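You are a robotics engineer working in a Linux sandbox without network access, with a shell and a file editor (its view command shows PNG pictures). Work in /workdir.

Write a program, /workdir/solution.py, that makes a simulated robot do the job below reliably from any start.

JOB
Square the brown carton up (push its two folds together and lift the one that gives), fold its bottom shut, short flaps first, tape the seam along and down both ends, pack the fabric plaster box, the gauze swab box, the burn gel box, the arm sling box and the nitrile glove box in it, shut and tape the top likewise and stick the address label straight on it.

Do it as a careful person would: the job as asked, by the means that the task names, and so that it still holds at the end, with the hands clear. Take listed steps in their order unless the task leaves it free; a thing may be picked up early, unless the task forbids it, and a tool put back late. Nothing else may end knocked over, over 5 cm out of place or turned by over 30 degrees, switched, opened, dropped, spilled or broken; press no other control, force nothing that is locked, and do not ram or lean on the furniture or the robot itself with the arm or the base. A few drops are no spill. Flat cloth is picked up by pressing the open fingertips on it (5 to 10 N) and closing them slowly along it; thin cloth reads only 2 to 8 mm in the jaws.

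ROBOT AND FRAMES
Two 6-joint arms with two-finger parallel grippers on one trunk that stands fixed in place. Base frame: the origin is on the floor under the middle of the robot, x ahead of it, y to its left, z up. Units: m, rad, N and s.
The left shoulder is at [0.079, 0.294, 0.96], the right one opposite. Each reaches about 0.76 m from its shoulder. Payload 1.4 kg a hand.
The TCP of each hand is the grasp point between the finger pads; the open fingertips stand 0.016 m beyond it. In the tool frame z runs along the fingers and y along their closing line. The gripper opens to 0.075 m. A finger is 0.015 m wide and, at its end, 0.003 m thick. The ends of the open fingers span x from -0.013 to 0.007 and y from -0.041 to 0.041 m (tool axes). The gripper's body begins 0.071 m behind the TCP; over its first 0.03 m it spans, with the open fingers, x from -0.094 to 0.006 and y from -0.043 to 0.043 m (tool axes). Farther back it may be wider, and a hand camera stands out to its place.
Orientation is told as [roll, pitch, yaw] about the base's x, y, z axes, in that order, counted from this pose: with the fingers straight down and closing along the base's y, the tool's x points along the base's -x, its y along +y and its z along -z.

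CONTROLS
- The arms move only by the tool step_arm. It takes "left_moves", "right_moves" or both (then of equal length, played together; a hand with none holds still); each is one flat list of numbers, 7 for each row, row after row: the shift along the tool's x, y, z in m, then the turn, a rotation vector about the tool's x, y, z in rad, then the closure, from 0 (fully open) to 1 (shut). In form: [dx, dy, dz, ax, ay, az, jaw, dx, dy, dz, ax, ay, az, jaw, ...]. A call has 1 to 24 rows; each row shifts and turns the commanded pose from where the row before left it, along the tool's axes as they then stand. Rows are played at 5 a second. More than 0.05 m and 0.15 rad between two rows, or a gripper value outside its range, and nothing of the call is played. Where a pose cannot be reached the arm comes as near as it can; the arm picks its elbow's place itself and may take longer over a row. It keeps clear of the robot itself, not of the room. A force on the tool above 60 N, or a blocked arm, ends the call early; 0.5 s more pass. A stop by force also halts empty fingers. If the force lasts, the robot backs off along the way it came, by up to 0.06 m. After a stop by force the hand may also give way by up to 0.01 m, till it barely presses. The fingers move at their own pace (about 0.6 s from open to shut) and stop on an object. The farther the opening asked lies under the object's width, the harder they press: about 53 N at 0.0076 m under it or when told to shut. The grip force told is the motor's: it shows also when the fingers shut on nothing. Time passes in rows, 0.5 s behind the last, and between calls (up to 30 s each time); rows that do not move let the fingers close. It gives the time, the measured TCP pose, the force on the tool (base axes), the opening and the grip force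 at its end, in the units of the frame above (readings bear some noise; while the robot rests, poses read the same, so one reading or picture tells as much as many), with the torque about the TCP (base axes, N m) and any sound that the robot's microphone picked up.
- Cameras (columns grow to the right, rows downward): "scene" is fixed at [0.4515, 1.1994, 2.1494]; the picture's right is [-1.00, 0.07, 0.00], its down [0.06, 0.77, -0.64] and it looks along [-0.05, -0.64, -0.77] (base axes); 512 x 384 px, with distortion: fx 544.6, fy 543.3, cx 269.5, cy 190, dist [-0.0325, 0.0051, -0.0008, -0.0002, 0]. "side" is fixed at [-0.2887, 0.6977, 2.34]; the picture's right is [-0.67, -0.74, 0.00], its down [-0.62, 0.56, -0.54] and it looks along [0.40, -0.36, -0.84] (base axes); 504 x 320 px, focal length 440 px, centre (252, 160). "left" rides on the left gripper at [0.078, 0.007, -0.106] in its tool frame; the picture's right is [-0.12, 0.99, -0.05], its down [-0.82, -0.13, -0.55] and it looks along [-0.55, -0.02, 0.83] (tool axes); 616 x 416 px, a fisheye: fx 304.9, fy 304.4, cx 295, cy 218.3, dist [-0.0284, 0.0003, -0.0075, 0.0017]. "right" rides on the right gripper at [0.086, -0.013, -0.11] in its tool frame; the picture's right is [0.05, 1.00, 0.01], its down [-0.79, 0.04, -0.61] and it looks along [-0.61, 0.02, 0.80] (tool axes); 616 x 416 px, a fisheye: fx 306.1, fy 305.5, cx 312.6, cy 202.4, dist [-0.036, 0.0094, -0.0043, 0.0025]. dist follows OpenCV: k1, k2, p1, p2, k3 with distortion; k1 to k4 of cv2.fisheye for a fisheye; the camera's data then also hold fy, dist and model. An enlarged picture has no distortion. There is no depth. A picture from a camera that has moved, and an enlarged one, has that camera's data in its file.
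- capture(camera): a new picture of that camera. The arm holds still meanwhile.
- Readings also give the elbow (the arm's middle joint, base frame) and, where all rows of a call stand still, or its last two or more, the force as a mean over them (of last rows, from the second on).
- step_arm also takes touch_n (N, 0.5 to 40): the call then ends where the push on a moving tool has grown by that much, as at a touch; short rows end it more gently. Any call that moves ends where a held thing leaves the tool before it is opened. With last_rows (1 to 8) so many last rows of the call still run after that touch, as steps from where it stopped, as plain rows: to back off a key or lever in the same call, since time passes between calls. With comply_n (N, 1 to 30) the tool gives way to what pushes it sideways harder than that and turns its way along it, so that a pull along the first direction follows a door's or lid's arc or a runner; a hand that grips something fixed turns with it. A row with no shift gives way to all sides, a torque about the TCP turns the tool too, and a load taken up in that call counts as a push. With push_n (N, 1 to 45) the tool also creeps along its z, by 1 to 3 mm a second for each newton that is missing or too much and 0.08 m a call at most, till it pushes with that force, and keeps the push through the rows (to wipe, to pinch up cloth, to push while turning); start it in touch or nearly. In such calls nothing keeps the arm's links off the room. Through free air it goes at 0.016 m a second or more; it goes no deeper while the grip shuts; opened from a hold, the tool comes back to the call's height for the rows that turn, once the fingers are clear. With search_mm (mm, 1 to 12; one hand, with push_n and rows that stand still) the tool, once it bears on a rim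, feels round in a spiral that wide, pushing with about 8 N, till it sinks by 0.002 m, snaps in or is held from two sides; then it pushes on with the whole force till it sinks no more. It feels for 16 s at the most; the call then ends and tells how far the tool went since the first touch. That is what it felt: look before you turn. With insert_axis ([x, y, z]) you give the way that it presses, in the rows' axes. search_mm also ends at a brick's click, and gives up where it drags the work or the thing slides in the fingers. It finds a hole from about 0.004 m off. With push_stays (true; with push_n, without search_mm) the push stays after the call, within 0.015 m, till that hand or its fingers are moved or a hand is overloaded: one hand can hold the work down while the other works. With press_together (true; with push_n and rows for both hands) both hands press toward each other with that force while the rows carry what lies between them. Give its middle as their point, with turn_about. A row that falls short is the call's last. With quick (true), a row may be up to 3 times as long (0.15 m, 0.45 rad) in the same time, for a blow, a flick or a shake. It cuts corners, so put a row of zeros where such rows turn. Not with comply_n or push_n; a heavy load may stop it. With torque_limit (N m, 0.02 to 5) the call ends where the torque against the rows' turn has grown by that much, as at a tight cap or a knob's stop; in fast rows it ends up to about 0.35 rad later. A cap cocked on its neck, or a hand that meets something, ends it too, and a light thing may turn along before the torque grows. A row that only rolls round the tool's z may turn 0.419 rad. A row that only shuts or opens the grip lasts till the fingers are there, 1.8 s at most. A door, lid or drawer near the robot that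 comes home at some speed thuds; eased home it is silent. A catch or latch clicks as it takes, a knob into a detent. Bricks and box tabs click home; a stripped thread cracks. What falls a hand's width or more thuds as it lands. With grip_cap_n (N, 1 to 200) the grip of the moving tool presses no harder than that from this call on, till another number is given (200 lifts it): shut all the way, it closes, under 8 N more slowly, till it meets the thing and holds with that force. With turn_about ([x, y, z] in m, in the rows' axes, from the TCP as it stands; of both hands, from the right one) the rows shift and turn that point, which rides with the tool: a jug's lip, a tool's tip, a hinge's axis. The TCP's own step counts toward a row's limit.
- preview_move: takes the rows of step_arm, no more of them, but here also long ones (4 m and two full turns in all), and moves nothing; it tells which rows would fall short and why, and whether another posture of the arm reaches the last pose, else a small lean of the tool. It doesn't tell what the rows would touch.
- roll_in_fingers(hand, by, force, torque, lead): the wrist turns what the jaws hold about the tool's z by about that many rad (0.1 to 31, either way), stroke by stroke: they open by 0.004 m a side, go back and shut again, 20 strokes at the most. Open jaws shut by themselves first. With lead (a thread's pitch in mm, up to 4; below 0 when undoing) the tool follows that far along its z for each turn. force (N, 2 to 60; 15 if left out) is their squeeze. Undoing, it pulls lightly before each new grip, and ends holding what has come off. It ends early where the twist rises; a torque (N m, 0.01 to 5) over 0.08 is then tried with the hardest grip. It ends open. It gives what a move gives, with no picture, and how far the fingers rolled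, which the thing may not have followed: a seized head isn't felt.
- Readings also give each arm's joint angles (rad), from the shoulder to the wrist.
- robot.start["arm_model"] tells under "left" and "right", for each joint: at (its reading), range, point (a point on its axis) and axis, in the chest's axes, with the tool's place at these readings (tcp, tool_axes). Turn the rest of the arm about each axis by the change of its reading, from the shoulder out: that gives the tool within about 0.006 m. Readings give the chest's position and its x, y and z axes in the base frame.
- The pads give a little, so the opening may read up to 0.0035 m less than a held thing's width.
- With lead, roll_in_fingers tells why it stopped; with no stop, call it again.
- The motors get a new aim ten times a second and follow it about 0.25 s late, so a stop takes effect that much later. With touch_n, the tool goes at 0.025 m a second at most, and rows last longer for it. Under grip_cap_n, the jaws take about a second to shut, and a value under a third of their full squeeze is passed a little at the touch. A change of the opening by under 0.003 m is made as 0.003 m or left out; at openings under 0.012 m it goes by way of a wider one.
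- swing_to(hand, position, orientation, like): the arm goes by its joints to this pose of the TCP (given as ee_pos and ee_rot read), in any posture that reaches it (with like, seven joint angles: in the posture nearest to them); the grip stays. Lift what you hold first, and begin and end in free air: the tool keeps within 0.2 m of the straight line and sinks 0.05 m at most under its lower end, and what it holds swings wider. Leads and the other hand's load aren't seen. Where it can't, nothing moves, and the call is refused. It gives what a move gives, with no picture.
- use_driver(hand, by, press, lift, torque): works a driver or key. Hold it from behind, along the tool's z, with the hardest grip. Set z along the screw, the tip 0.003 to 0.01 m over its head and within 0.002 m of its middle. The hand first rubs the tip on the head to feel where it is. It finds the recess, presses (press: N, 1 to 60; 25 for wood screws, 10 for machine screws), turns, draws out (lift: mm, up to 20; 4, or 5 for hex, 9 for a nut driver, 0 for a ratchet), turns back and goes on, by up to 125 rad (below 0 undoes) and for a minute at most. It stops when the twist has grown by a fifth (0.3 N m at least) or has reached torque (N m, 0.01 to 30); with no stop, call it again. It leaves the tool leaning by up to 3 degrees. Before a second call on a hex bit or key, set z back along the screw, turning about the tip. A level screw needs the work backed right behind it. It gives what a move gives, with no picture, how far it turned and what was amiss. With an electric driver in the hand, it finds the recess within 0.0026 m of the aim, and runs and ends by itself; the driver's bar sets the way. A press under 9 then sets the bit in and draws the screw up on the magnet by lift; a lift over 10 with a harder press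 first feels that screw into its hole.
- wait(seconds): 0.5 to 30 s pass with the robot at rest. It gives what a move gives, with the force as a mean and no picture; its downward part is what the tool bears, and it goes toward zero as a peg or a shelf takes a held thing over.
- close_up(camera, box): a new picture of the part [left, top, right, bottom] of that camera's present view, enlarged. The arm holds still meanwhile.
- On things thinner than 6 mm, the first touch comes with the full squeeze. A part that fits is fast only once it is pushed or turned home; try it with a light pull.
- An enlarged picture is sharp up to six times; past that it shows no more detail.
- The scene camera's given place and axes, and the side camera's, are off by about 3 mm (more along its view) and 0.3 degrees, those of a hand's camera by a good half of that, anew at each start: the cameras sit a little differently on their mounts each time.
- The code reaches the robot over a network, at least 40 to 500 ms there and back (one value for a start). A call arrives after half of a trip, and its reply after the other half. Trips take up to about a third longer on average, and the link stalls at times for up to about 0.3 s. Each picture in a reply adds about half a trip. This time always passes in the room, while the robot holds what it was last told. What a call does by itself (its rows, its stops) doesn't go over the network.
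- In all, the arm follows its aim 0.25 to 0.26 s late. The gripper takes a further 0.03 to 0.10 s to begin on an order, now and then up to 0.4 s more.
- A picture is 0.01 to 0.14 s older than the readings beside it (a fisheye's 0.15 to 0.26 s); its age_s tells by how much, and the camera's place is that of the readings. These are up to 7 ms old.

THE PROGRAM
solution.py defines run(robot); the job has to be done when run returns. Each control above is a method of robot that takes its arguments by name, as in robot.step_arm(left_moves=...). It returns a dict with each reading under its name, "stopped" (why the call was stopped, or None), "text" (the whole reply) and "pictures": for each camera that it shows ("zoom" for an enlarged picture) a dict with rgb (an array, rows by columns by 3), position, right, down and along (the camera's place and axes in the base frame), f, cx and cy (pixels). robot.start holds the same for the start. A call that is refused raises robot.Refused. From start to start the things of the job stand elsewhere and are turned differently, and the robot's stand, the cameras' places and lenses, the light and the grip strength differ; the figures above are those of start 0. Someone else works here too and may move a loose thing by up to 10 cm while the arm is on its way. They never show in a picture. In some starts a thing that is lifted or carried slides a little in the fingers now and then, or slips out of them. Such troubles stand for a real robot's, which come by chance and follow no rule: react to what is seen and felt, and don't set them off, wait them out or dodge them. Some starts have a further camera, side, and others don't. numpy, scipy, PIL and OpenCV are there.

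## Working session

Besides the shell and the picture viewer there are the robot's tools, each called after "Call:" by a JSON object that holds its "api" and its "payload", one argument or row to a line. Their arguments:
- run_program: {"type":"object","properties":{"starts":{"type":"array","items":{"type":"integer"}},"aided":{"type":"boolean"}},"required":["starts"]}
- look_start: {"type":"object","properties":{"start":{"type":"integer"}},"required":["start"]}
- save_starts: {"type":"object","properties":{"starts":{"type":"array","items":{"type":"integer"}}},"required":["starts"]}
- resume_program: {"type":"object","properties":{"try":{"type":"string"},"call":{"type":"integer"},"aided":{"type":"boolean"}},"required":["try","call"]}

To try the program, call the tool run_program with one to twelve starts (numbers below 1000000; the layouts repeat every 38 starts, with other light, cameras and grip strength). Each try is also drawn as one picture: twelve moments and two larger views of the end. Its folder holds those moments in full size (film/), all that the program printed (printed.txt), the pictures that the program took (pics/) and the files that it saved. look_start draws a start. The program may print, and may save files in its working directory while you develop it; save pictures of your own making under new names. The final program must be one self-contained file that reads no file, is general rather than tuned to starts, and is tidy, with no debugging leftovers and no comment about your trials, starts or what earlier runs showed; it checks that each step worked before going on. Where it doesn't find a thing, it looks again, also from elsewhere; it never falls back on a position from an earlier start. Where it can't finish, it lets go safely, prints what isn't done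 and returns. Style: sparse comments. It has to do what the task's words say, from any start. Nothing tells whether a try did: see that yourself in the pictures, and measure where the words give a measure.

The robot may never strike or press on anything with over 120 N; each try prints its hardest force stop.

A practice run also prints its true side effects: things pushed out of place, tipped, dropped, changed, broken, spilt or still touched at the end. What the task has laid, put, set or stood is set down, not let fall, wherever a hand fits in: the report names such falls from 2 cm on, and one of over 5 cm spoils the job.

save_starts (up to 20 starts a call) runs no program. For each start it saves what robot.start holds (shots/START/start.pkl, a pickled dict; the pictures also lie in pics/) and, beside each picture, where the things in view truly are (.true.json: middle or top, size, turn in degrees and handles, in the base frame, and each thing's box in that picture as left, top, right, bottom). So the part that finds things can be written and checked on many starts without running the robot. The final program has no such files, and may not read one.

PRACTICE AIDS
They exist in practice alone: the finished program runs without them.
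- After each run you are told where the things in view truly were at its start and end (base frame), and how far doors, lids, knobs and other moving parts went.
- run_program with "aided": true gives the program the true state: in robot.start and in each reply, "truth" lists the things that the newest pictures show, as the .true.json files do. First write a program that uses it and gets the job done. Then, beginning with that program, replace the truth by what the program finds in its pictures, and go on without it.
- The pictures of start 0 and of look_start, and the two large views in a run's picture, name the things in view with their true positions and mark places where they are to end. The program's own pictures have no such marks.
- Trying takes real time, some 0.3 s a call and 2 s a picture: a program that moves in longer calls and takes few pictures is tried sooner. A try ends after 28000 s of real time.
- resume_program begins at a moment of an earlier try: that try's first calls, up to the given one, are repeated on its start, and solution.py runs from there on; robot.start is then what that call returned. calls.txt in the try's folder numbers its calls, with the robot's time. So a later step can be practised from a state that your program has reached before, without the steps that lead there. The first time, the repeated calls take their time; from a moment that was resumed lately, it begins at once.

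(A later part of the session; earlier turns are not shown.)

```bash
cd /workdir && cat src/20_rig.py && cat src/50_handling.py
```

```text
# ---------------------------------------------------------------- moving

OPEN_WIDTH = 0.075
MOST_ROWS = 24
TIP = vec(0.005, 0, 0.016)


@dataclass
class Aim:
    """A true tool pose, the opening, and the force that a point of the tool is to exert there."""
    T: np.ndarray
    gap: float = None
    push: np.ndarray = field(default_factory=lambda: np.zeros(3))
    point: np.ndarray = field(default_factory=lambda: TIP)


class Hand(Arm):
    """An arm with its calibration, its last order and its last readings."""

    def __init__(self, name, start):
        model = start["arm_model"][name]
        super().__init__(vec(*model["point"][0][:2], model["point"][1][2]) + start["chest position"])
        self.name, self.side = name, 1 if name == "left" else -1
        self.offset, self.shift, self.flex, self.stiction = np.zeros(6), np.zeros(3), FLEX, STICTION
        self.heading, self.trim = np.zeros(6), np.zeros(6)
        self.carry()
        self.read(start)
        self.order, self.adrift = self.told, False
        self.goal = Aim(self.T, OPEN_WIDTH)
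        self.lens = View(name, start["pictures"][name])
        self.mount = inv(self.told) @ self.lens.told

    def read(self, reply):
        angles = Rotation.from_euler("xyz", reply[self.name + "_ee_rot"])
        self.told = pose(reply[self.name + "_ee_pos"] + self.shift, angles.as_matrix() @ DOWN)
        self.q = self.joints(self.told)[0]
        self.gap = reply[self.name + "_gripper_width"]

    def carry(self, thing=None, hold=pose()):
        """Note what the hand holds, and the tool's pose in that thing's frame."""
        self.thing, self.hold = thing, hold
        self.held = placed(inv(hold), thing.balls()) if thing else np.zeros((0, 4))
        self.load = (thing.mass if thing else 0.0, inv(hold)[:3, 3])

    @property
    def busy(self):
        return bool(self.thing or self.goal.push.any() or self.gap > self.goal.gap + 0.0015)

    @property
    def strain(self):
        """Joint torques from outside, as the joints' lag behind their order shows them."""
        return (self.q - self.joints(self.order)[0] + self.heading * self.stiction) * STIFFNESS

    @property
    def true_q(self):
        return self.q + self.offset + self.flex * (self.own_weight(self.q) + self.strain)

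    @property
    def T(self):
        return self.tool(self.true_q)

    def balls(self, q, gap=None):
        shoulder, elbow, pitch, _, _, tcp = self.links(q)
        tool = np.vstack([tool_balls(self.gap if gap is None else gap), self.held])
        return np.concatenate([placed(T, part) for T, part in zip((tcp, shoulder, elbow, pitch), (tool, *LIMBS))], axis=-2)

    def clearance(self, q, obstacles, gap=None, enough=0.05):
        balls = self.balls(q, gap)
        tool, shoulder = balls[:, 2:2 * len(FINGER) + len(PALM):4], inv(self.links(q)[0])
        own = OWN_ARM.distance(tool[..., :3] @ shoulder[:, :3, :3].mT + shoulder[:, None, :3, 3]) - tool[..., 3]
        return np.minimum(clearance(balls, obstacles, enough), own.min(axis=1))

    def obstacle(self, T=None, gap=None):
        balls = self.balls(self.true_q if T is None else self.joints(T)[0], gap)
        return Cluster(balls[(balls[:, 3] > 0.009) | (np.arange(len(balls)) % 3 == 0)])

    def weight(self, q):
        return self.torques(q, self.load[1], -9.81 * self.load[0] * Z)

    def weigh(self, centre):
        """The mass that hangs at a point of the tool."""
        per_kilo = self.torques(self.q, centre, -9.81 * Z) / (STICTION * STIFFNESS)
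        return per_kilo @ (self.strain / (STICTION * STIFFNESS)) / (per_kilo @ per_kilo)

    def levers(self, point):
        return np.column_stack([self.torques(self.q, point, axis) for axis in (X, Y, Z)])

    def felt(self, point=TIP):
        """The force on a point of the tool, without the load's weight."""
        trust = 1 / (STICTION * STIFFNESS)
        return np.linalg.lstsq(self.levers(point) * trust[:, None], (self.strain - self.weight(self.q)) * trust)[0]

    @property
    def miss(self):
        return at(self.goal.T, self.goal.point) - at(self.T, self.goal.point)

    def lacking(self):
        """The force that would take the tool's point to its goal."""
        levers = self.levers(self.goal.point)
        return np.linalg.solve(levers.T / STIFFNESS @ levers + np.eye(3) / 1500, self.miss)

    def orders(self, aims):
        """Poses to command so that the soft, sticky joints reach the aims."""
        out, last = [], self.joints(self.goal.T)[0]
        for goal in aims:
            q = self.joints(goal.T)[0]
            self.heading = np.clip(self.heading + (q - last) / 0.003, -1, 1)
            outside = self.weight(q) - self.torques(q, goal.point, goal.push)
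            motor = q - self.offset - self.flex * (self.own_weight(q) + outside)
            motor += self.heading * self.stiction + self.trim - outside / STIFFNESS
            out.append(self.tool(np.clip(motor, LOW + 0.004, HIGH - 0.004)))
            last = q
        return out

    def row(self, order, goal):
        step = inv(self.order) @ order
        self.order, self.goal = order, goal
        return [*step[:3, 3], *log(step[:3, :3]), np.clip(1 - goal.gap / OPEN_WIDTH, 0, 1)]

    def halt(self, gap):
        """After a stop, the measured pose is the commanded one."""
        self.order, self.heading, self.adrift = self.told, np.zeros(6), True
        self.goal = Aim(self.T, gap)


def rows_of(start, aims, counts):
    """Aims for single rows: so many for each leg of the way."""
    out = []
    for goal, count in zip(aims, counts):
        goal = replace(goal, gap=start.gap if goal.gap is None else goal.gap)
        for share in np.arange(1, count + 1) / count:
            out.append(replace(goal, T=between(start.T, goal.T, share),
                               push=start.push + share * (goal.push - start.push)))
        start = goal
    return out


class Rig:
    """The robot, moved in true coordinates."""

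    def __init__(self, robot):
        self.robot, self.heard = robot, ""
        self.left, self.right = self.hands = [Hand(name, robot.start) for name in ("left", "right")]
        self.fixed = {name: View(name, data) for name, data in robot.start["pictures"].items()
                      if name in ("scene", "side")}
        grey = np.vstack([hand.balls(hand.q) for hand in self.hands])
        grey = grey[grey[:, 3] > 0.009, :3]
        for view in (*self.fixed.values(), self.left.lens, self.right.lens):
            if view.sees(grey).sum() > 10:
                view.cast = np.median(view.tones_at(view.pixels(grey[view.sees(grey)])), axis=0) * (0, 1, 1)

    def other(self, hand):
        return self.right if hand is self.left else self.left

    def call(self, name, **arguments):
        reply = getattr(self.robot, name)(**arguments)
        for hand in self.hands:
            if hand.name + "_ee_pos" in reply:
                hand.read(reply)
        self.heard += " " + str(reply.get("heard", ""))
        return reply

    def hears(self, sound):
        """Whether the sound came since this was last asked."""
        heard, self.heard = self.heard, ""
        return sound in heard

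    def move(self, ways, speed=0.15, spin=0.55, rest=0, **options):
        """Move hands along their lists of aims, leg by leg together."""
        ways = {hand: [a if isinstance(a, Aim) else Aim(a) for a in way] for hand, way in ways.items()}
        legs = max(map(len, ways.values()))
        counts = np.ones(legs + rest, int)
        for hand, way in ways.items():
            way += way[-1:] * (len(counts) - len(way))
            for k, (a, b) in enumerate(zip([hand.goal] + way, way)):
                far, angle = apart(a.T, b.T)
                counts[k] = max(counts[k], np.ceil(5 * max(far / speed, angle / spin, norm(b.push - a.push) / 8) - 1e-6))
        rows = {hand: rows_of(hand.goal, way, counts) for hand, way in ways.items()}
        orders = {hand: hand.orders(rows[hand]) for hand in ways}
        steps = []
        for k in range(counts.sum()):
            spans = {hand: (orders[hand][k - 1] if k else hand.order, orders[hand][k]) for hand in ways}
            parts = int(max(np.max(vec(*apart(*span)) / (0.049, 0.148)) for span in spans.values())) + 1
            steps += [{hand: (between(*spans[hand], (i + 1) / parts), rows[hand][k]) for hand in ways}
                      for i in range(parts)]
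        for first in range(0, len(steps), MOST_ROWS):
            played = self.play(steps[first:first + MOST_ROWS], options)
            if played is not None:
                return self.move({hand: [step[hand][1] for step in steps[first + played:]] for hand in ways}, speed, spin, **options)

    def play(self, steps, options):
        """Send rows. A row that falls short is the last one. After a false alarm, returns how many were played whole."""
        steps = [{hand: (hand.order, hand.goal) for hand in steps[0]}] + steps
        gripped = {hand: hand.gap for hand in steps[0] if hand.goal.gap == 0 and hand.gap > 0.001}
        moves = {hand.name + "_moves": [float(x) for step in steps[1:] for x in hand.row(*step[hand])] for hand in steps[0]}
        reply = self.call("step_arm", **moves, **options)
        for name, row, short in re.findall(r"(left|right) hand out of reach\D*(\d+)(?:.*short by ([\d.]+) m)?", reply["text"]):
            for hand, (order, goal) in steps[int(row)].items():
                if hand.name == name:
                    last, before = steps[int(row) - 1][hand]
                    share = min(1, float(short or 0) / (apart(order, last)[0] + 1e-6))
                    hand.order, hand.goal = between(order, last, share), replace(goal, T=between(goal.T, before.T, share))
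                    hand.adrift = True
                elif hand.order is steps[-1][hand][0]:
                    hand.order, hand.goal = order, goal
        if reply["stopped"]:
            k = np.argmin([sum(np.dot(apart(hand.T, goal.T), (1, 0.1)) + abs(hand.gap - goal.gap) for hand, (_, goal) in step.items())
                           for step in steps])
            for hand, (_, goal) in steps[k].items():
                hand.halt(goal.gap)
            if "held thing" not in reply["stopped"] or any(hand.gap < 0.6 * gap for hand, gap in gripped.items()):
                raise Failed("a move was stopped: %s" % reply["stopped"])
            return min(k, len(steps) - 2)
        if any(apart(hand.order, order)[0] > 0.012 for hand, (order, _) in steps[-1].items()):
            raise Balked("a pose was out of reach")
        return None

    def go(self, hand, *aims, **how):
        self.move({hand: aims}, **how)

    def lead(self, ways, most=6.0, sliding=False, speed=0.05):
        """Move against a resistance, leg by leg, making up the force that lacks; when sliding, only across the push."""
        extra = {hand: np.zeros(3) for hand in ways}
        for aims in zip(*ways.values()):
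            for hand, goal in zip(ways, aims):
                extra[hand] -= sliding * unit(goal.push) * (extra[hand] @ unit(goal.push))
                extra[hand] *= most / max(norm(extra[hand]), most)
            self.move({hand: [replace(goal, push=goal.push + extra[hand])] for hand, goal in zip(ways, aims)}, speed)
            for hand in ways:
                extra[hand] += 0.8 * hand.lacking()

    def grip(self, hand, gap, force=200):
        self.go(hand, replace(hand.goal, gap=gap), rest=3 if force == 200 else 7, grip_cap_n=force)
        return hand.gap

    def settle(self, hand, within=0.0015, point=TIP):
        """Take out what is left of the error, in free air."""
        for _ in range(3):
            if norm(at(hand.T, point) - at(hand.goal.T, point)) < within:
                break
            miss = hand.joints(hand.goal.T)[0] - hand.true_q
            short = miss * hand.heading > 0
            hand.trim += np.clip(miss, -0.05, 0.05) * (short | (np.abs(miss) > hand.stiction))
            hand.heading = np.where(~short & (np.abs(miss) > 0.003), 0.6 * np.sign(miss), hand.heading)
            self.go(hand, hand.goal, rest=1)

    def swing(self, hand, T):
        """Go by the joints; this also makes the commanded pose known again."""
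        hand.trim = np.zeros(6)
        goal = Aim(T, hand.goal.gap)
        order = hand.orders([goal])[0]
        angles = Rotation.from_matrix(order[:3, :3] @ DOWN).as_euler("xyz")
        try:
            reply = self.call("swing_to", hand=hand.name, position=(order[:3, 3] - hand.shift).tolist(),
                              orientation=angles.tolist())
        except self.robot.Refused:
            return False
        if reply["stopped"]:
            hand.halt(goal.gap)
            return False
        hand.order, hand.goal, hand.adrift = order, goal, False
        return True

    def camera(self, name):
        """The named camera's lens at its present, true pose."""
        for hand in self.hands:
            hand.lens.T = hand.T @ hand.mount
        camera = self.fixed.get(name) or getattr(self, name).lens
        camera.arms = [hand.obstacle() for hand in self.hands]
        return camera

    def look(self, name, points=None):
        """A whole picture, or an enlarged one of the part that holds the points (None if out of view)."""
        camera = self.camera(name)
        if points is None:
            view = View(name, self.call("capture", camera=name)["pictures"][name])
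        else:
            pixels = camera.pixels(points)
            low, high = np.maximum(pixels.min(axis=0) - 3, 0), np.minimum(pixels.max(axis=0) + 3, camera.size)
            if np.any(high - low < 12):
                return None
            try:
                reply = self.call("close_up", camera=name, box=[int(x) for x in (*low, *high)])
            except self.robot.Refused:
                return None
            view = View(name, reply["pictures"]["zoom"])
        view.T, view.cast, view.arms = camera.T, camera.cast, camera.arms
        return view


# ---------------------------------------------------------------- taking and laying

HANDY = 14.0


def least(costs):
    return np.unravel_index(costs.argmin(), costs.shape)


def grasp_costs(rig, thing, places, room, gap=None):
    """Costs by place, hand and hold. The first obstacle is what the thing rests on."""
    holds, dislike = thing.holds()
    obstacles = room and eased(room[:1], 0.01) + room[1:] + TRUNK
    return np.stack([unease(hand, places[..., None, :, :] @ holds, obstacles, gap or thing.opening) + dislike
                     for hand in rig.hands], axis=-2)


def find_place(rig, bench, thing, first, then, room, shunned=()):
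    """Where to lay a thing, given what each grasp costs before and after. Returns the place, the grasp and the cost."""
    places = bench.places(np.arange(-thing.half_turn, thing.half_turn, np.pi / 12)) @ pose((thing.T[2, 3] - bench.table) * Z)
    balls = placed(places, thing.balls())
    clear = clearance(balls, room[1:], 0.04)
    margin = bench.margin(balls[:, balls[0, :, 2] - balls[0, :, 3] < bench.table + 0.005]).min(axis=1)
    cost = 4 * (1 - clear / 0.04) ** 2 + 3 * norm((places - thing.T)[:, :3, 3]) + 3 * (margin < 0.03)
    cost += sum(2.0 * (clearance(balls, other.blocks()) < 0.02) for other in shunned)
    fit_ones = (clear > 0.012) & (bench.margin(places[:, :3, 3]) > 0.04) & (margin > 0)
    places, cost = feasible(places[fit_ones], 100 * ~fit_ones.any(), "lay down the " + thing.name), cost[fit_ones]
    for obstacles, most, chance in (([], 300, 3), (room, 1, 0)):
        grasps = grasp_costs(rig, thing, places, obstacles)
        total = cost + (grasps + first).min(axis=(1, 2)) + (grasps + then).min(axis=(1, 2))
        keep = np.argsort(total + chance * np.random.default_rng(0).random(len(total)))[:most]
        places, cost = places[keep], cost[keep]
    return places[0], least(grasps[keep[0]] + first), total.min()


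def take(rig, bench, thing, grasp):
    hand, hold = rig.hands[grasp[0]], thing.holds()[0][grasp[1]]
    make_way(rig, rig.other(hand), bench.room())
    hover(rig, hand, thing.T @ hold, bench.room(), thing.opening)
    thing = bench.confirm(thing)
    reach(rig, hand, thing.T @ hold, bench.room(), thing.opening)
    if abs(rig.grip(hand, 0, thing.squeeze) + 0.001 - thing.size[1]) > 0.006:
        raise Failed("the %s was not gripped" % thing.name)
    hand.carry(thing, hold)
    rig.go(hand, shifted(hand.goal.T, 0.015 * Z), speed=0.04)
    withdraw(rig, hand, bench.room(), way=Z)
    if thing.mass:
        rig.go(hand, shifted(hand.goal.T, 0.015 * Z), speed=0.05, rest=2)
        hand.load = (np.clip(hand.weigh(hand.load[1]), 0.6 * thing.mass, 1.5 * thing.mass), hand.load[1])
    return hand


def lay(rig, bench, hand, place):
    thing, room = replace(hand.thing, T=place), bench.room()
    hover(rig, hand, place @ hand.hold, room, way=Z)
    bench.see_held(hand)
    reach(rig, hand, shifted(place, 0.003 * Z) @ hand.hold, room, way=Z)
    down = place @ hand.hold
    rig.go(hand, down, speed=0.02)
    hand.carry()
    rig.go(hand, down, rest=2)
    rig.grip(hand, min(hand.gap + (0.03 if thing.mass else 0.009), OPEN_WIDTH))
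    bench.note(thing)
    withdraw(rig, hand, bench.room(), way=Z)


def shove(rig, bench, thing, spot, step, down, lean, outcome=None):
    """Set shut fingertips on a spot, pressing down with a force, and take the thing a step along the table."""
    moved, room = replace(thing, T=shifted(thing.T, step) if outcome is None else outcome), bench.room(thing)
    stations = [(touching(place, clinging(lean)), eased(room[:1] + state.blocks(), 0.008) + room[1:] + TRUNK)
                for place, state in ((spot, thing), (spot + step, moved))]
    way, cost, hand = min(((*best_way(hand, stations, 0, steady=20), hand) for hand in rig.hands), key=lambda plan: plan[1])
    start, end = feasible(way, cost, "reach the " + thing.name)
    make_way(rig, rig.other(hand), bench.room())
    reach(rig, hand, shifted(start, 0.025 * Z), bench.room(), 0, way=Z)
    bench.confirm(thing)
    rig.go(hand, start, Aim(start, 0, -down * Z), Aim(end, 0, down * (unit(step) / 2 - Z)), shifted(end, 0.004 * Z), speed=0.04)
    bench.note(moved)
    withdraw(rig, hand, bench.room(), way=Z)
    return bench.seek(moved)


def draw_nearer(rig, bench, box):
    """Press on a box's nearer end and slide it towards the shoulder; it swings round behind the fingertips."""
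    shoulder = min((hand.base for hand in rig.hands), key=lambda base: norm(base - box.T[:3, 3]))
    spot = min(at(box.T, box.size * [(0.25, 0, 0.5), (-0.25, 0, 0.5)]), key=lambda point: norm(point - shoulder))
    steps = turn(Z, vec(0, 0.4, -0.4, 0.8, -0.8)) @ unit((shoulder - spot) * (1, 1, 0)) * vec(0.1, 0.07, 0.04)[:, None, None]
    steps = steps.reshape(-1, 3)
    swept = np.concatenate([placed(shifted(box.T, share * steps), box.balls()) for share in (0.5, 1)], axis=1)
    return shove(rig, bench, box, spot, steps[clearance(swept, bench.others(box), 0.025).argmax()], 4, 1.15)


def bring_within_reach(rig, bench):
    for _ in range(3):
        for box in bench.boxes:
            if grasp_costs(rig, box, box.T, [bench.top]).min() > 100:
                passes(draw_nearer, rig, bench, box)


def relay(rig, bench, thing, then, avoided):
    """Lay a thing on a free place that suits the next grasp."""
    first = grasp_costs(rig, thing, thing.T, bench.room(thing))
    place, grasp, cost = find_place(rig, bench, thing, first, then, bench.room(thing) + avoided)
    lay(rig, bench, take(rig, bench, thing, feasible(grasp, cost, "move the " + thing.name)), place)


def free_up(rig, bench, box):
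    """Move a neighbour that keeps the hands from a box, or else draw the box out."""
    for other in (*bench.boxes, bench.gun):
        costs = grasp_costs(rig, box, box.T, bench.room(box, other))
        hand, hold = least(costs)
        needed = rig.hands[hand].obstacle(box.T @ box.holds()[0][hold], OPEN_WIDTH)
        if costs.min() < 100 and passes(relay, rig, bench, other, 0, bench.kept_free(other) + [low_part(needed, bench)]):
            return
    draw_nearer(rig, bench, box)


def low_part(cluster, bench):
    return Cluster(cluster.balls[cluster.balls[:, 2] - cluster.balls[:, 3] < bench.table + 0.065] + (0, 0, 0, 0.008))


def put_aside(rig, bench, thing, then):
    """Get a thing out of the way and fit for the next grasp, if need be by passing it to the other hand."""
    first = grasp_costs(rig, thing, thing.T, bench.room(thing)).min(axis=1, keepdims=True)
    if first.min() > 100 and isinstance(thing, Box):
        free_up(rig, bench, thing)
    elif not passes(relay, rig, bench, thing, then, bench.kept_free(thing)):
        relay(rig, bench, thing, 1e4 * (first < 100), [])


def fetch(rig, bench, thing, then):
    """Take a thing with a grasp that costs little afterwards, laying it down in between if need be. Returns the grasp."""
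    for limit in (HANDY, 100, 100, 100):
        thing = bench.things[thing.name]
        total = grasp_costs(rig, thing, thing.T, bench.room(thing)) + then
        if total.min() < min(limit + then.min(), 100):
            take(rig, bench, thing, least(total))
            return least(total)
        put_aside(rig, bench, thing, then)
    raise Failed("the %s cannot be taken as needed" % thing.name)


def bring(rig, bench, thing, places, costs):
    """Bring a thing to one of the places, whose costs are given by place, hand and hold."""
    hand, hold = fetch(rig, bench, thing, feasible(costs.min(axis=0), costs.min(), "lay down the " + thing.name))
    lay(rig, bench, rig.hands[hand], places[costs[:, hand, hold].argmin()])


def put_down(rig, bench, hand):
    """Lay what a hand holds on the nearest free place where it can be taken again."""
    thing = hand.thing
    first = np.full((2, len(thing.holds()[0])), 1e4)
    first[rig.hands.index(hand), norm((thing.holds()[0] - hand.hold).reshape(-1, 16)).argmin()] = 0
    place, _, cost = find_place(rig, bench, thing, first, 0, bench.room() + bench.kept_free(thing))
    lay(rig, bench, hand, place if cost < 100 else thing.T)


def stand_clear(rig, bench):
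    passes(make_way, rig, rig.right, bench.room())
    for hand in rig.hands:
        make_way(rig, hand, bench.room())


def let_go(rig, bench):
    """Take both hands off the work and park them, empty."""
    def loosen(hand):
        if hand.thing and hand.gap < 0.5 * hand.thing.size[1]:
            bench.note(replace(hand.thing, T=shifted(hand.thing.T, (hand.T - hand.thing.T)[:3, 3] * (1, 1, 0))))
            hand.carry()
        if not hand.thing and hand.busy:
            rig.grip(hand, min(hand.gap + 0.03, OPEN_WIDTH))
        withdraw(rig, hand, bench.room() + [rig.other(hand).obstacle()], way=Z if hand.thing else 0.3 * Z - hand.T[:3, 2])

    def park(hand):
        if hand.thing:
            put_down(rig, bench, hand)
        make_way(rig, hand, bench.room())

    passes(rig.move, {hand: [hand.T] for hand in rig.hands}, 0.04, but=Failed)
    for _ in range(3):
        hands = sorted(rig.hands, key=lambda hand: hand.thing is not None)
        if all([passes(step, hand, but=Failed) for step, hand in product((loosen, park), hands)]):
            return
```

```bash
cd /workdir && cat src/45_things.py src/47_bench.py src/75_pack.py src/90_run.py
```

```text
# ---------------------------------------------------------------- the things

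CARD = 0.003
LENGTH, WIDTH, FLAP = 0.22, 0.15, 0.076
HALF, HALF_WIDTH = 0.1135, 0.0785
LONG_PIVOT, SHORT_PIVOT = 0.0505, 0.047
WALLS = ("front", "right", "back", "left")
BOTTOM, TOP = -1, 1
FLAPS = list(product(WALLS, (BOTTOM, TOP)))
FLAT = np.pi / 2

BROWN = Colour((0.15, -0.24), (0.33, -0.52), 0.05)
WHITE = Colour((-0.01, -0.02), (0.04, -0.07), 0.05, 5.0)
RED = Colour((0.48, -0.03), (1.15, -0.09), 0.14)


def nudged(T, x):
    """Shifted by x[:3] and turned about z, y and x by as much as follows."""
    return pose(T[:3, 3] + x[:3], exp(np.r_[x[3:6], 0, 0][2::-1]) @ T[:3, :3])


def doubt(place, shear=0.02, bottom=0.03, top=0.03):
    """How far a carton may be from where it is thought to be, and its flaps from their angles."""
    return vec(place, place, 0.001, 7 * place, shear, *[bottom, top] * 4)


def lowest(thing):
    return min(block.corners[:, 2].min() for block in thing.blocks())


def resting(thing, T, height):
    thing = replace(thing, T=T)
    return replace(thing, T=shifted(T, (height - lowest(thing)) * Z))


@dataclass
class Thing:
    """A rigid thing: the parts that have its colour, its other parts with clear edges, and the rest of its bulk."""
    name: str
    colour: Colour
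    coloured: list
    plain: list = ()
    bulk: list = ()
    T: np.ndarray = field(default_factory=pose)
    mass: float = 0.0
    spread, enough = vec(0.006, 0.006, 0.0007, 0.08), 0.27

    def _placed(self, parts):
        return [replace(part, T=self.T @ part.T) for part in parts]

    def painted(self):
        return self._placed(self.coloured)

    def shape(self):
        return self._placed([*self.coloured, *self.plain])

    def blocks(self):
        return self.shape() + self._placed(self.bulk)

    def varied(self, x):
        return replace(self, T=nudged(self.T, x))

    def postures(self):
        """How else it may lie after a mishap."""
        return []

    @property
    def size(self):
        return self.coloured[0].size


class Box(Thing):
    opening, squeeze, half_turn = OPEN_WIDTH, 5.0, np.pi / 2

    def holds(self):
        """Tool poses across the box's width, in its frame, and how much each is disliked."""
        along, tilt = np.array(list(product((0, 0.14, 0.28, -0.22), np.arange(-8, 4) * 0.15))).T
        holds = pose(along[:, None] * self.size * X + (self.size[2] / 2 - 0.003) * Z, turn(Y, tilt) @ DOWN)
        return np.vstack([holds, pose(axes=turn(Z, np.pi)) @ holds]), np.tile(2 * np.abs(along) + np.sin(tilt) ** 2, 2)

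    def balls(self):
        radius = self.size[2] / 2
        x, y, _ = np.maximum(self.size / 2 - 0.8 * radius, 0)
        return np.vstack([string((-x, side, 0), (x, side, 0), radius, 3) for side in (-y, y)])

    def varied(self, x):
        return replace(self, T=nudged(self.T, x[:6]), coloured=[Block(pose(), self.size * (1 + np.sum(x[6:])))])

    def postures(self):
        return [replace(self, coloured=[Block(pose(), self.size[[0, 2, 1]])])]


class Gun(Thing):
    """The tape gun lies on its side: x runs to its nose, z up from the middle of the roll."""
    opening, squeeze, half_turn = 0.06, 200, np.pi

    def holds(self):
        """Those with the tool's x to the nose are fit for taping."""
        tilt, flip = np.array(list(product((0.2, 0.35, 0.05, -0.15, 0.55, 0.75, -0.35), (1, -1)))).T
        return pose((-0.05, -0.017, -0.004), [aim(-Z + np.tan(t) * X, f * X) for t, f in zip(tilt, flip)]), 4 * (tilt - 0.2) ** 2

    def balls(self):
        return np.vstack([string((-0.14, -0.017, 0), (-0.04, -0.017, 0), 0.017, 5), string((0.1, -0.04, 0), (0.125, -0.045, 0), 0.033, 2),
                          [(*(ROLL + 0.026 * turn(Z, k * np.pi / 4) @ X), 0.033) for k in range(8)]])


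class Label(Thing):
    """x runs from the free end to the end that rests on the feeder."""
    opening, squeeze, half_turn = 0.04, 200, np.pi / 2

    def holds(self):
        bearing, flip = np.array(list(product(np.arange(-0.9, 0.91, 0.15), (1, -1)))).T
        return pose((-0.045, 0, 0), [aim(turn(Z, b) @ X, f * turn(Z, b) @ Y) for b, f in zip(bearing, flip)]), 3 * bearing ** 2

    def balls(self):
        return np.vstack([string((-0.02, y, 0), (0.04, y, -0.025), 0.01, 3) for y in (-0.024, 0.024)])


@dataclass
class Carton:
    """x runs from the left wall to the right one, y to the front wall, z to the top; shear is 90 degrees when square."""
    T: np.ndarray
    shear: float = np.pi / 2
    folds: dict = field(default_factory=dict)
    colour: Colour = BROWN
    name, half_turn, spread, enough = "carton", np.pi / 2, doubt(0.006), 0.33

    def wall(self, name):
        """A frame in the wall's middle with y outward and z to the top, and the wall's length."""
        slant = WIDTH * vec(np.cos(self.shear), -np.sin(self.shear), 0)
        corners = vec(-LENGTH / 2, WIDTH / 2, 0) + np.array([0 * X, LENGTH * X, LENGTH * X + slant, slant, 0 * X])
        a, b = corners[WALLS.index(name):][:2]
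        return self.T @ pose((a + b) / 2, aim(Z, b - a)) @ pose((0, 0.002, 0)), norm(b - a)

    def flap(self, name, end, fold=None):
        """A frame in the middle of the flap's crease with y out of its outer face and z to its free edge."""
        T, length = self.wall(name)
        fold = self.folds.get((name, end), 0) if fold is None else fold
        pivot = LONG_PIVOT if length > 0.2 else SHORT_PIVOT
        return T @ pose((0, 0, end * pivot), np.diag([end, 1, end]) @ turn(X, fold)), length - 0.006

    def folds_at(self):
        """The middles of the two edges along which the carton was laid flat."""
        return at(self.T, [(-LENGTH / 2, WIDTH / 2, 0),
                           (LENGTH / 2 + WIDTH * np.cos(self.shear), WIDTH * (0.5 - np.sin(self.shear)), 0)])

    def folded(self, end, **folds):
        return replace(self, folds={**self.folds, **{(name, end): fold for name, fold in folds.items()}})

    def panels(self):
        out = {}
        for name in WALLS:
            T, length = self.wall(name)
            out[name] = Block(T, vec(length, CARD, 2 * (LONG_PIVOT if length > 0.2 else SHORT_PIVOT)))
            for end in (BOTTOM, TOP):
                T, length = self.flap(name, end)
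                out[name, end] = Block(T @ pose((0, 0, FLAP / 2)), vec(length, CARD, FLAP))
        return out

    def blocks(self, *touched, slack=0.012):
        return [replace(block, slack=slack * (key in touched)) for key, block in self.panels().items()]

    shape = painted = blocks

    def varied(self, x):
        folds = {flap: self.folds.get(flap, 0) + change for flap, change in zip(FLAPS, x[5:])}
        return replace(self, T=nudged(self.T, x[:4]), shear=self.shear + np.sum(x[4:5]), folds={**self.folds, **folds})

    def postures(self):
        if self.shear < rad(80):
            return [replace(self, shear=shear) for shear in rad([2, 15, 35, 60, 85])]
        return [replace(self, T=self.T @ pose(axes=turn(X, angle))) for angle in (FLAT, -FLAT)]

    def gauged(self, flap, views, hiders):
        """With a flap at the angle where the pictures show its outline best, however far that is from where it should be."""
        folds, expected = rad(np.arange(-45, 106, 2)), self.folds.get(flap, 0)
        frames, length = self.flap(*flap, folds)
        outline = np.vstack([string((-0.44, 0, 1), (0.44, 0, 1), 0, 7), *(string((x, 0, 0.3), (x, 0, 0.9), 0, 7) for x in (-0.5, 0.5))])
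        face = np.array(list(product(np.linspace(-0.42, 0.42, 5), [0], (0.3, 0.6, 0.88), [0])))
        outline, face = (placed(frames, part * (length, 0, FLAP, 0))[..., :3] for part in (outline, face))
        outline = np.dstack([outline, frames[:, :3, np.repeat((0, 2, 2), 7)].mT])
        rest = [panel for key, panel in self.panels().items() if key != flap]
        panels = [Block(T @ pose(FLAP / 2 * Z), vec(length, CARD, FLAP)) for T in frames]
        score = -3 * np.minimum(np.abs(folds - expected) / 0.3, 1)
        for view in views:
            eye, others = view.T[:3, 3], edges_of(rest)
            others = others[view.sees(others[:, :3], rest + hiders)]
            alone = view.sees(face, hiders) & ~np.any([panel.hides(eye, 2 * face - eye) for panel in rest], axis=0)
            score += ((self.colour.likeness(view.tones_at(view.pixels(face))) ** 0.5 - 0.45) * alone).sum(axis=1)
            score += ((shown(view, outline) - 0.6) * view.sees(outline[..., :3], rest + hiders)).sum(axis=1)
            if len(others):
                score -= np.array([panel.hides(eye, others[:, :3]) for panel in panels]) @ (shown(view, others) - 0.6) / 2
        best = folds[score.argmax()]
        return self if abs(best - expected) < 0.1 else replace(self, folds={**self.folds, flap: best})


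BOXES = [Box(name, colour, [Block(pose(), vec(*size))]) for name, colour, size in (
    ("nitrile glove box", Colour((0.13, 0.3), (0.3, 0.72), 0.08), (0.077, 0.046, 0.031)),
    ("arm sling box", Colour((-0.45, 0.01), (-1.1, 0.02), 0.1), (0.077, 0.05, 0.029)),
    ("burn gel box", RED, (0.091, 0.033, 0.029)),
    ("fabric plaster box", Colour((0.3, -0.37), (0.66, -0.85), 0.09), (0.082, 0.048, 0.025)),
    ("gauze swab box", WHITE, (0.067, 0.052, 0.036)))]

ROLL, ROLLER, ROLLER_RADIUS = vec(0.0355, 0.01, 0), vec(0.1415, -0.049, 0), 0.012
FOR_TAPING = [0, 4]
GUN = Gun("tape gun", RED, [Block(pose((-0.0875, -0.017, 0.001)), vec(0.127, 0.021, 0.029)), Drum(pose(ROLL), vec(0.072, 0.072, 0.048))],
          [Drum(pose(ROLL), vec(0.107, 0.107, 0.048)), Drum(pose(ROLLER - 0.002 * Z), vec(0.023, 0.023, 0.052))],
          [Block(pose((0.11, -0.039, -0.002)), vec(0.08, 0.044, 0.054))], mass=0.48)
LABEL = Label("address label", WHITE, [Block(pose(), vec(0.096, 0.064, 0))])
FEEDER = Label("label feeder", WHITE, LABEL.coloured, [Block(pose((0.039, 0, -0.038)), vec(0.106, 0.118, 0.073))])
LEAFLET = Thing("leaflet", WHITE, [Block(pose(axes=turn(Y, 0.532)) @ pose((0, 0, 0.1505)), vec(0.002, 0.42, 0.301))], (),
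                [Block(pose((0.105, 0, 0.01)), vec(0.18, 0.4, 0.02))])
TABLE = Thing("table", WHITE, [Block(pose(), vec(0.541, 1.096, 0))])


# ---------------------------------------------------------------- finding the things

IN_HAND = vec(0.004, 0.004, 0.004, 0.04, 0.04, 0.04)


def corners_of(parts, margin=0.0):
    return np.vstack([replace(part, size=part.size + 2 * margin).corners for part in parts])


class Bench:
    """What is known of the table and the things on it."""

    def __init__(self, rig, views, points):
        self.rig, self.things, self.walls, self.zones, self.packed, self.taped = rig, {}, [], {}, {}, set()
        self.area = Block(pose((0.6, 0, 0.8)), vec(1.0, 1.9, 0.8))
        self.table = np.percentile(points[np.all(np.abs(points - (0.45, 0, 0.75)) < (0.3, 0.6, 0.15), axis=1), 2], 25) - 0.015
        flat = Carton(pose(axes=aim(X, -Y)), rad(2))
        flat = self.discover(views, replace(flat, T=shifted(flat.T, -flat.folds_at().mean(axis=0))), 0.9, (0.006, 0.006, 0.006, 0.02))
        self.table = lowest(flat)

        chart = Chart(views, self.area, self.table, TRUNK, 0.02)
        tints = chart.tones[(chart.weights > 0.02) & (norm(chart.points - flat.T[:3, 3]) < 0.3), 1:]
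        tint = np.median(tints[tints[:, 1] - tints[:, 0] > 0.12], axis=0)
        self.discover(views, replace(TABLE, colour=Colour(0.85 * tint, 1.3 * tint, 0.04)), 0.6, (0.01, 0.01, 0.001, 0.02))
        self.set_table(self.things.pop(TABLE.name))

        self.discover(views, LEAFLET, 0.8, (0.015, 0.015, 0.001, 0.04))
        self.discover(views, FEEDER, 1.2, (0.006, 0.006, 0.002, 0.08))
        self.discover(views, GUN, np.pi, (0.006, 0.006, 0.002, 0.05))
        for box in BOXES:
            self.discover(views, box, np.pi / 2, (0.005, 0.005, 0.002, 0.1, 0, 0, 0.03))

    def set_table(self, top):
        """The table stands in a corner, with walls behind it and at its right end."""
        self.area = Block(top.T, top.size + 0.8 * Z)
        self.top = Block(pose((*top.T[:2, 3], self.table - 0.05), top.T[:3, :3]), top.size + 0.1 * Z)
        self.walls = [Block(top.T @ pose(side * (top.size / 2 + 0.05)), 3 - 2.9 * np.abs(side)) for side in (X, -Y)]
        choose_parking(self.rig, self.walls)

    @property
    def carton(self):
        return self.things[Carton.name]

    @property
    def gun(self):
        return self.things[GUN.name]

    @property
    def boxes(self):
        return [thing for thing in self.things.values() if isinstance(thing, Box)]

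    def note(self, thing):
        self.things[thing.name] = thing
        return thing

    def others(self, *things):
        left_out = [thing.name for thing in (*things, *(hand.thing for hand in self.rig.hands)) if thing]
        return [block for name, thing in self.things.items() if name not in left_out for block in thing.blocks()]

    def room(self, *things):
        """All obstacles but the given things and those in the hands, the table first."""
        return [self.top, *self.walls, *self.others(*things)]

    def kept_free(self, thing):
        return [zone for user, zones in self.zones.items() if user != thing.name for zone in zones]

    def margin(self, points):
        """How far points are inside the table's edges."""
        return (self.top.size / 2 - np.abs(at(inv(self.top.T), points[..., :3])))[..., :2].min(axis=-1)

    def places(self, yaws, step=0.025):
        """Level frames all over the part of the table that is within reach."""
        spots = np.array(list(product(np.arange(0.22, 0.7, step), np.arange(-0.75, 0.75, step), [self.table])))
        return pose(spots[self.margin(spots) > 0.03, None], turn(Z, yaws)).reshape(-1, 4, 4)

    def fitted(self, views, thing, spread, trust=0.0):
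        """The thing as the pictures show it, and how sure that is: 1 is enough. With trust, edges can make up for colour."""
        hiders = self.others(thing) + TRUNK
        found, support = fit(views, thing, np.asarray(spread), hiders)
        share = found.colour.share(views, found, hiders)
        if DEBUG: DEBUG(self, views, thing, found, support, share)
        return found, support / thing.enough * np.clip(np.sqrt(share / 0.5), trust, 1)

    def likeliest(self, views, guesses, spread, trust=0.0):
        return max((self.fitted(views, guess, spread, trust) for guess in guesses), key=lambda pair: pair[1])

    def candidates(self, views, thing, most_yaw):
        """Where on the table the thing may be, as it now stands but turned by up to so much."""
        thing = resting(thing, pose(axes=thing.T[:3, :3]), self.table)
        corners = corners_of(thing.painted())
        radius, low, high = norm(corners[:, :2]).max(), corners[:, 2].min(), corners[:, 2].max()
        cell = 0.005 if radius < 0.18 else 0.01
        levels = np.linspace(low, high, 3) if high - low > 0.07 else [min(part.corners[:, 2].max() for part in thing.painted())]
        charts = [Chart(views, self.area, level, self.others(thing) + TRUNK, cell) for level in levels]
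        for T in search(charts, thing.colour, thing.painted(), np.arange(-most_yaw, most_yaw, 1.5 * cell / radius)):
            yield replace(thing, T=T @ thing.T)

    def discover(self, views, thing, most_yaw, spread):
        """Find a thing for the first time."""
        for side in (1, -1, 0):
            found, sure = self.likeliest(views, self.candidates(views, thing, most_yaw), spread)
            if sure >= 1:
                return self.note(replace(found, colour=found.colour.learnt(views, found, self.others(found) + TRUNK)))
            if side and LEAFLET.name in self.things:
                views += self.peek(replace(found, T=pose(at(self.area.T, (0, 0.35 * side, 0.03)))))
        raise Failed("the %s is not to be found" % thing.name)

    def pictures(self, guesses, margin):
        """Enlarged pictures of a thing from the cameras that have the best view of it."""
        points, hiders = edges_of(guesses[0].shape())[:, :3], self.others(guesses[0]) + TRUNK
        corners = np.vstack([corners_of(guess.shape(), margin) for guess in guesses])
        shares = {name: self.rig.camera(name).sees(points, hiders).mean() for name in (*self.rig.fixed, "left", "right")}
        views, total = [], 0.0
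        for name in sorted(shares, key=lambda name: -shares[name] - 0.3 * (name in self.rig.fixed)):
            if shares[name] > 0.25 and total < 1.2:
                views.append(self.rig.look(name, corners))
                total += shares[name]
        return [view for view in views if view]

    def peek(self, thing):
        """Bring an empty hand's camera to where it has a new view of a thing. Returns the whole picture in a list."""
        middle, points, room = thing.T[:3, 3], edges_of(thing.shape())[::3, :3], self.room()
        eyes = middle + np.array([turn(Z, bearing) @ vec(-out, 0, up) for bearing, (out, up)
                                  in product(np.arange(-1.8, 1.81, 0.45), ((0.1, 0.3), (0.22, 0.28), (0.33, 0.26)))])
        cameras = np.array([pose(eye, aim(middle - eye, Z) @ turn(Z, np.arange(12) * np.pi / 6) @ turn(X, -0.3)) for eye in eyes])
        hidden = [np.any([hider.hides(eye, points) for hider in self.others(thing)], axis=0).mean() for eye in eyes]
        plans = []
        for hand in self.rig.hands:
            T = cameras @ inv(hand.mount)
            cost = unease(hand, T, room + TRUNK + [self.rig.other(hand).obstacle()], OPEN_WIDTH, 0.05)
            cost += (20 * vec(*hidden) + 8 * (norm(eyes - hand.lens.T[:3, 3]) < 0.12))[:, None] + 100 * hand.busy
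            plans.append((cost.min(), hand, T.reshape(-1, 4, 4)[cost.argmin()]))
        cost, hand, T = min(plans, key=lambda plan: plan[0])
        if cost >= 100:
            return []
        travel(self.rig, hand, T, room)
        self.rig.grip(hand, OPEN_WIDTH)
        return [self.rig.look(hand.name)]

    def glance(self, *guesses, spread=None):
        """Look at a thing where it should be, without moving. Returns it as it is, or None."""
        spread = guesses[0].spread if spread is None else spread
        views = self.pictures(guesses, 0.01 + 2 * spread[0])
        found, sure = self.likeliest(views, guesses, spread, 0.5)
        if spread[0] > 0.008:
            found, sure = self.fitted(views, found, 0.5 * spread, 0.5)
        return found if sure >= 1 else None

    def seek(self, *guesses, spread=None):
        """Search the table for a thing, if need be from other places."""
        spread = guesses[0].spread if spread is None else spread
        for attempt in range(4):
            if attempt:
                self.peek(guesses[0])
            if attempt == 1:
                guesses += tuple(guesses[0].postures())
            near = Block(pose(guesses[0].T[:3, 3]), vec(0.45, 0.45 + 0.3 * attempt, 0.1)).corners
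            views = [self.rig.look(name, near) for name in self.rig.fixed] + [self.rig.look(hand.name) for hand in self.rig.hands]
            views = [view for view in views if view]
            candidates = [candidate for guess in guesses for candidate in self.candidates(views, guess, guess.half_turn)]
            best, sure = self.likeliest(views, [guesses[0], *candidates], spread)
            found = sure > 0.7 and self.glance(best, spread=spread)
            if found:
                return self.note(found)
        raise Failed("the %s is not to be found" % guesses[0].name)

    def find(self, *guesses, spread=None):
        return self.note(self.glance(*guesses, spread=spread) or self.seek(*guesses, spread=spread))

    def confirm(self, thing):
        """Find a thing again just before it is touched."""
        found = self.find(thing)
        if np.any(vec(*apart(found.T, thing.T)) > (0.015, 0.15)):
            raise Moved("the %s is no longer where it was" % thing.name)
        return found

    def gauge(self, flaps):
        """Measure the angles of some of the carton's flaps."""
        views = self.pictures([self.carton, replace(self.carton, folds={})], 0.015)
        for flap in flaps:
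            self.note(self.carton.gauged(flap, views, self.others(Carton) + TRUNK))
        return [self.carton.folds.get(flap, 0.0) for flap in flaps]

    def see_held(self, hand):
        """Check how a thing sits in the fingers."""
        if hand.gap < 0.5 * hand.thing.size[1]:
            raise Failed("the %s has slipped out of the fingers" % hand.thing.name)
        found = self.glance(replace(hand.thing, T=hand.T @ inv(hand.hold)), spread=IN_HAND)
        if found:
            hand.hold = inv(found.T) @ hand.T

    def review(self):
        """Look how the carton is now, and whether the other loose things are still where they were."""
        carton, spread = self.carton, doubt(0.014, 0.1, 0.1, 0.1)
        upper = list(product(WALLS, [TOP if carton.T[2, 2] > 0 else BOTTOM])) * int(abs(carton.T[2, 2]) > 0.7)
        self.find(carton, replace(carton, folds={**carton.folds, **dict.fromkeys(upper, 0)}), spread=spread)
        if upper:
            self.gauge(upper)
        views = [self.rig.look(name) for name in (*self.rig.fixed, "left", "right")]
        for thing in (self.gun, *self.boxes):
            hiders, points = self.others(thing) + TRUNK, edges_of(thing.painted())[:, :3]
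            clear = [view for view in views if view.sees(points, hiders).mean() > 0.7]
            if clear and thing.colour.share(clear, thing, hiders) < 0.2:
                self.find(thing)


# ---------------------------------------------------------------- packing

FLOOR = -0.0965
QUARTERS, ON_TOP = list(product((-1, 1), repeat=2)), (0, 0)


def slot_pose(box, mouth, slot, packed):
    """In a quarter of the carton's floor, or across the middle on top of the packed boxes."""
    along, out = slot
    up = FLOOR + box.size[2] / 2 + (0 if along else max(other.size[2] for other in packed))
    return pose(mouth.place(along * (box.size[0] / 2 + 0.009), out * 0.032, up), aim(Z, mouth.along if along else mouth.out))


def packing_costs(rig, box, mouth, slot, packed):
    """Poses in which a box may be let go in a slot, and their costs."""
    (along, out), place = slot, slot_pose(box, mouth, slot, packed)[:3, 3]
    if along:
        places = np.array([pose(place + (0.024 * lean + lift) * Z, turn(Z, yaw) @ turn(mouth.along, -out * lean) @ aim(Z, mouth.along))
                           for (lean, lift), yaw in product(((0.15, 0), (0.3, 0), (0.2, 0.006), (0.2, 0.011)), (0, -0.15, 0.15))])
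    else:
        places = np.array([pose(place + off * mouth.out, aim(Z, mouth.out)) for off in (0, -0.022, 0.022)])
    floor = Block(pose(mouth.place(up=FLOOR - 0.01)), vec(0.3, 0.3, 0.02))
    walls = [replace(block, slack=0.004 + 0.005 * (key[1] == TOP)) for key, block in mouth.carton.panels().items() if key[1] != BOTTOM]
    costs = grasp_costs(rig, box, places, [floor, *walls, *eased([other.shape()[0] for other in packed], 0.015)], box.size[1] + 0.006)
    return places, costs + 200 * (places[:, 2, 3, None, None] - place[2])


def pack_one(rig, bench):
    """Pack the box that goes in most easily; the widest ones come last."""
    mouth, plans = Mouth(bench.find(bench.carton)), []
    for box in bench.boxes:
        first = grasp_costs(rig, box, box.T, bench.room(box))
        for slot in [slot for slot in QUARTERS if slot not in bench.packed] or [ON_TOP]:
            places, costs = packing_costs(rig, box, mouth, slot, bench.packed.values())
            plans.append((np.min(np.minimum(first, HANDY) + costs) + 20 * (first.min() > 100) + 100 * box.size[1], box, slot, places, costs))
    _, box, slot, places, costs = min(plans, key=lambda plan: plan[0])
    bring(rig, bench, box, places, costs)
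    bench.packed[slot] = replace(bench.things.pop(box.name), T=slot_pose(box, mouth, slot, bench.packed.values()))


# ---------------------------------------------------------------- the job

def steps_of(rig, bench, layout):
    """The job's steps, each with its words."""
    def shutting(end, word):
        return [("fold the %s's short flaps" % word, lambda: (stand(rig, bench, layout.folding[end], end), fold_short_flaps(rig, bench))),
                ("fold the %s's long flaps" % word, lambda: fold_long_flaps(rig, bench, layout.taping[end])),
                ("tape the " + word, lambda: tape_seam(rig, bench))]

    return [("make room", layout.make_room), ("lay the tape gun ready", layout.ready_gun),
            ("square the carton", layout.square_up), ("make room", layout.make_room),
            ("stand the carton up", lambda: stand(rig, bench, layout.folding[BOTTOM], BOTTOM)), *shutting(BOTTOM, "bottom"),
            ("make room", layout.make_room), ("turn the carton over", lambda: stand(rig, bench, layout.folding[TOP], TOP)),
            *[("pack the boxes", lambda: pack_one(rig, bench))] * len(BOXES), *shutting(TOP, "top"),
            ("stick the label on", lambda: stick_label(rig, bench)), ("press the label down", lambda: press_label(rig, bench)),
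            ("put the tape gun back", layout.return_gun), ("take the hands away", lambda: stand_clear(rig, bench))]


def persist(rig, bench, step):
    """Do a step; after a mishap let go, look at the table again and try anew."""
    mishaps = 0
    while True:
        try:
            if mishaps:
                bench.review()
            return step()
        except Failed as trouble:
            mishaps += 0.5 if isinstance(trouble, Moved) else 1
            print("trouble:", trouble)
            let_go(rig, bench)
            if mishaps >= 3:
                raise


def run(robot):
    rig, undone = Rig(robot), ["the whole job"]
    try:
        bench = Bench(rig, *survey(rig))
        persist(rig, bench, lambda: bring_within_reach(rig, bench))
        steps = steps_of(rig, bench, Layout(rig, bench))
        undone = [words for words, _ in steps]
        for _, step in steps:
            persist(rig, bench, step)
            undone.pop(0)
        print("The job is done.")
    except (Failed, robot.Refused) as trouble:
        print("Stopped, because %s. Not done: %s." % (trouble, ", ".join(dict.fromkeys(undone))))
```

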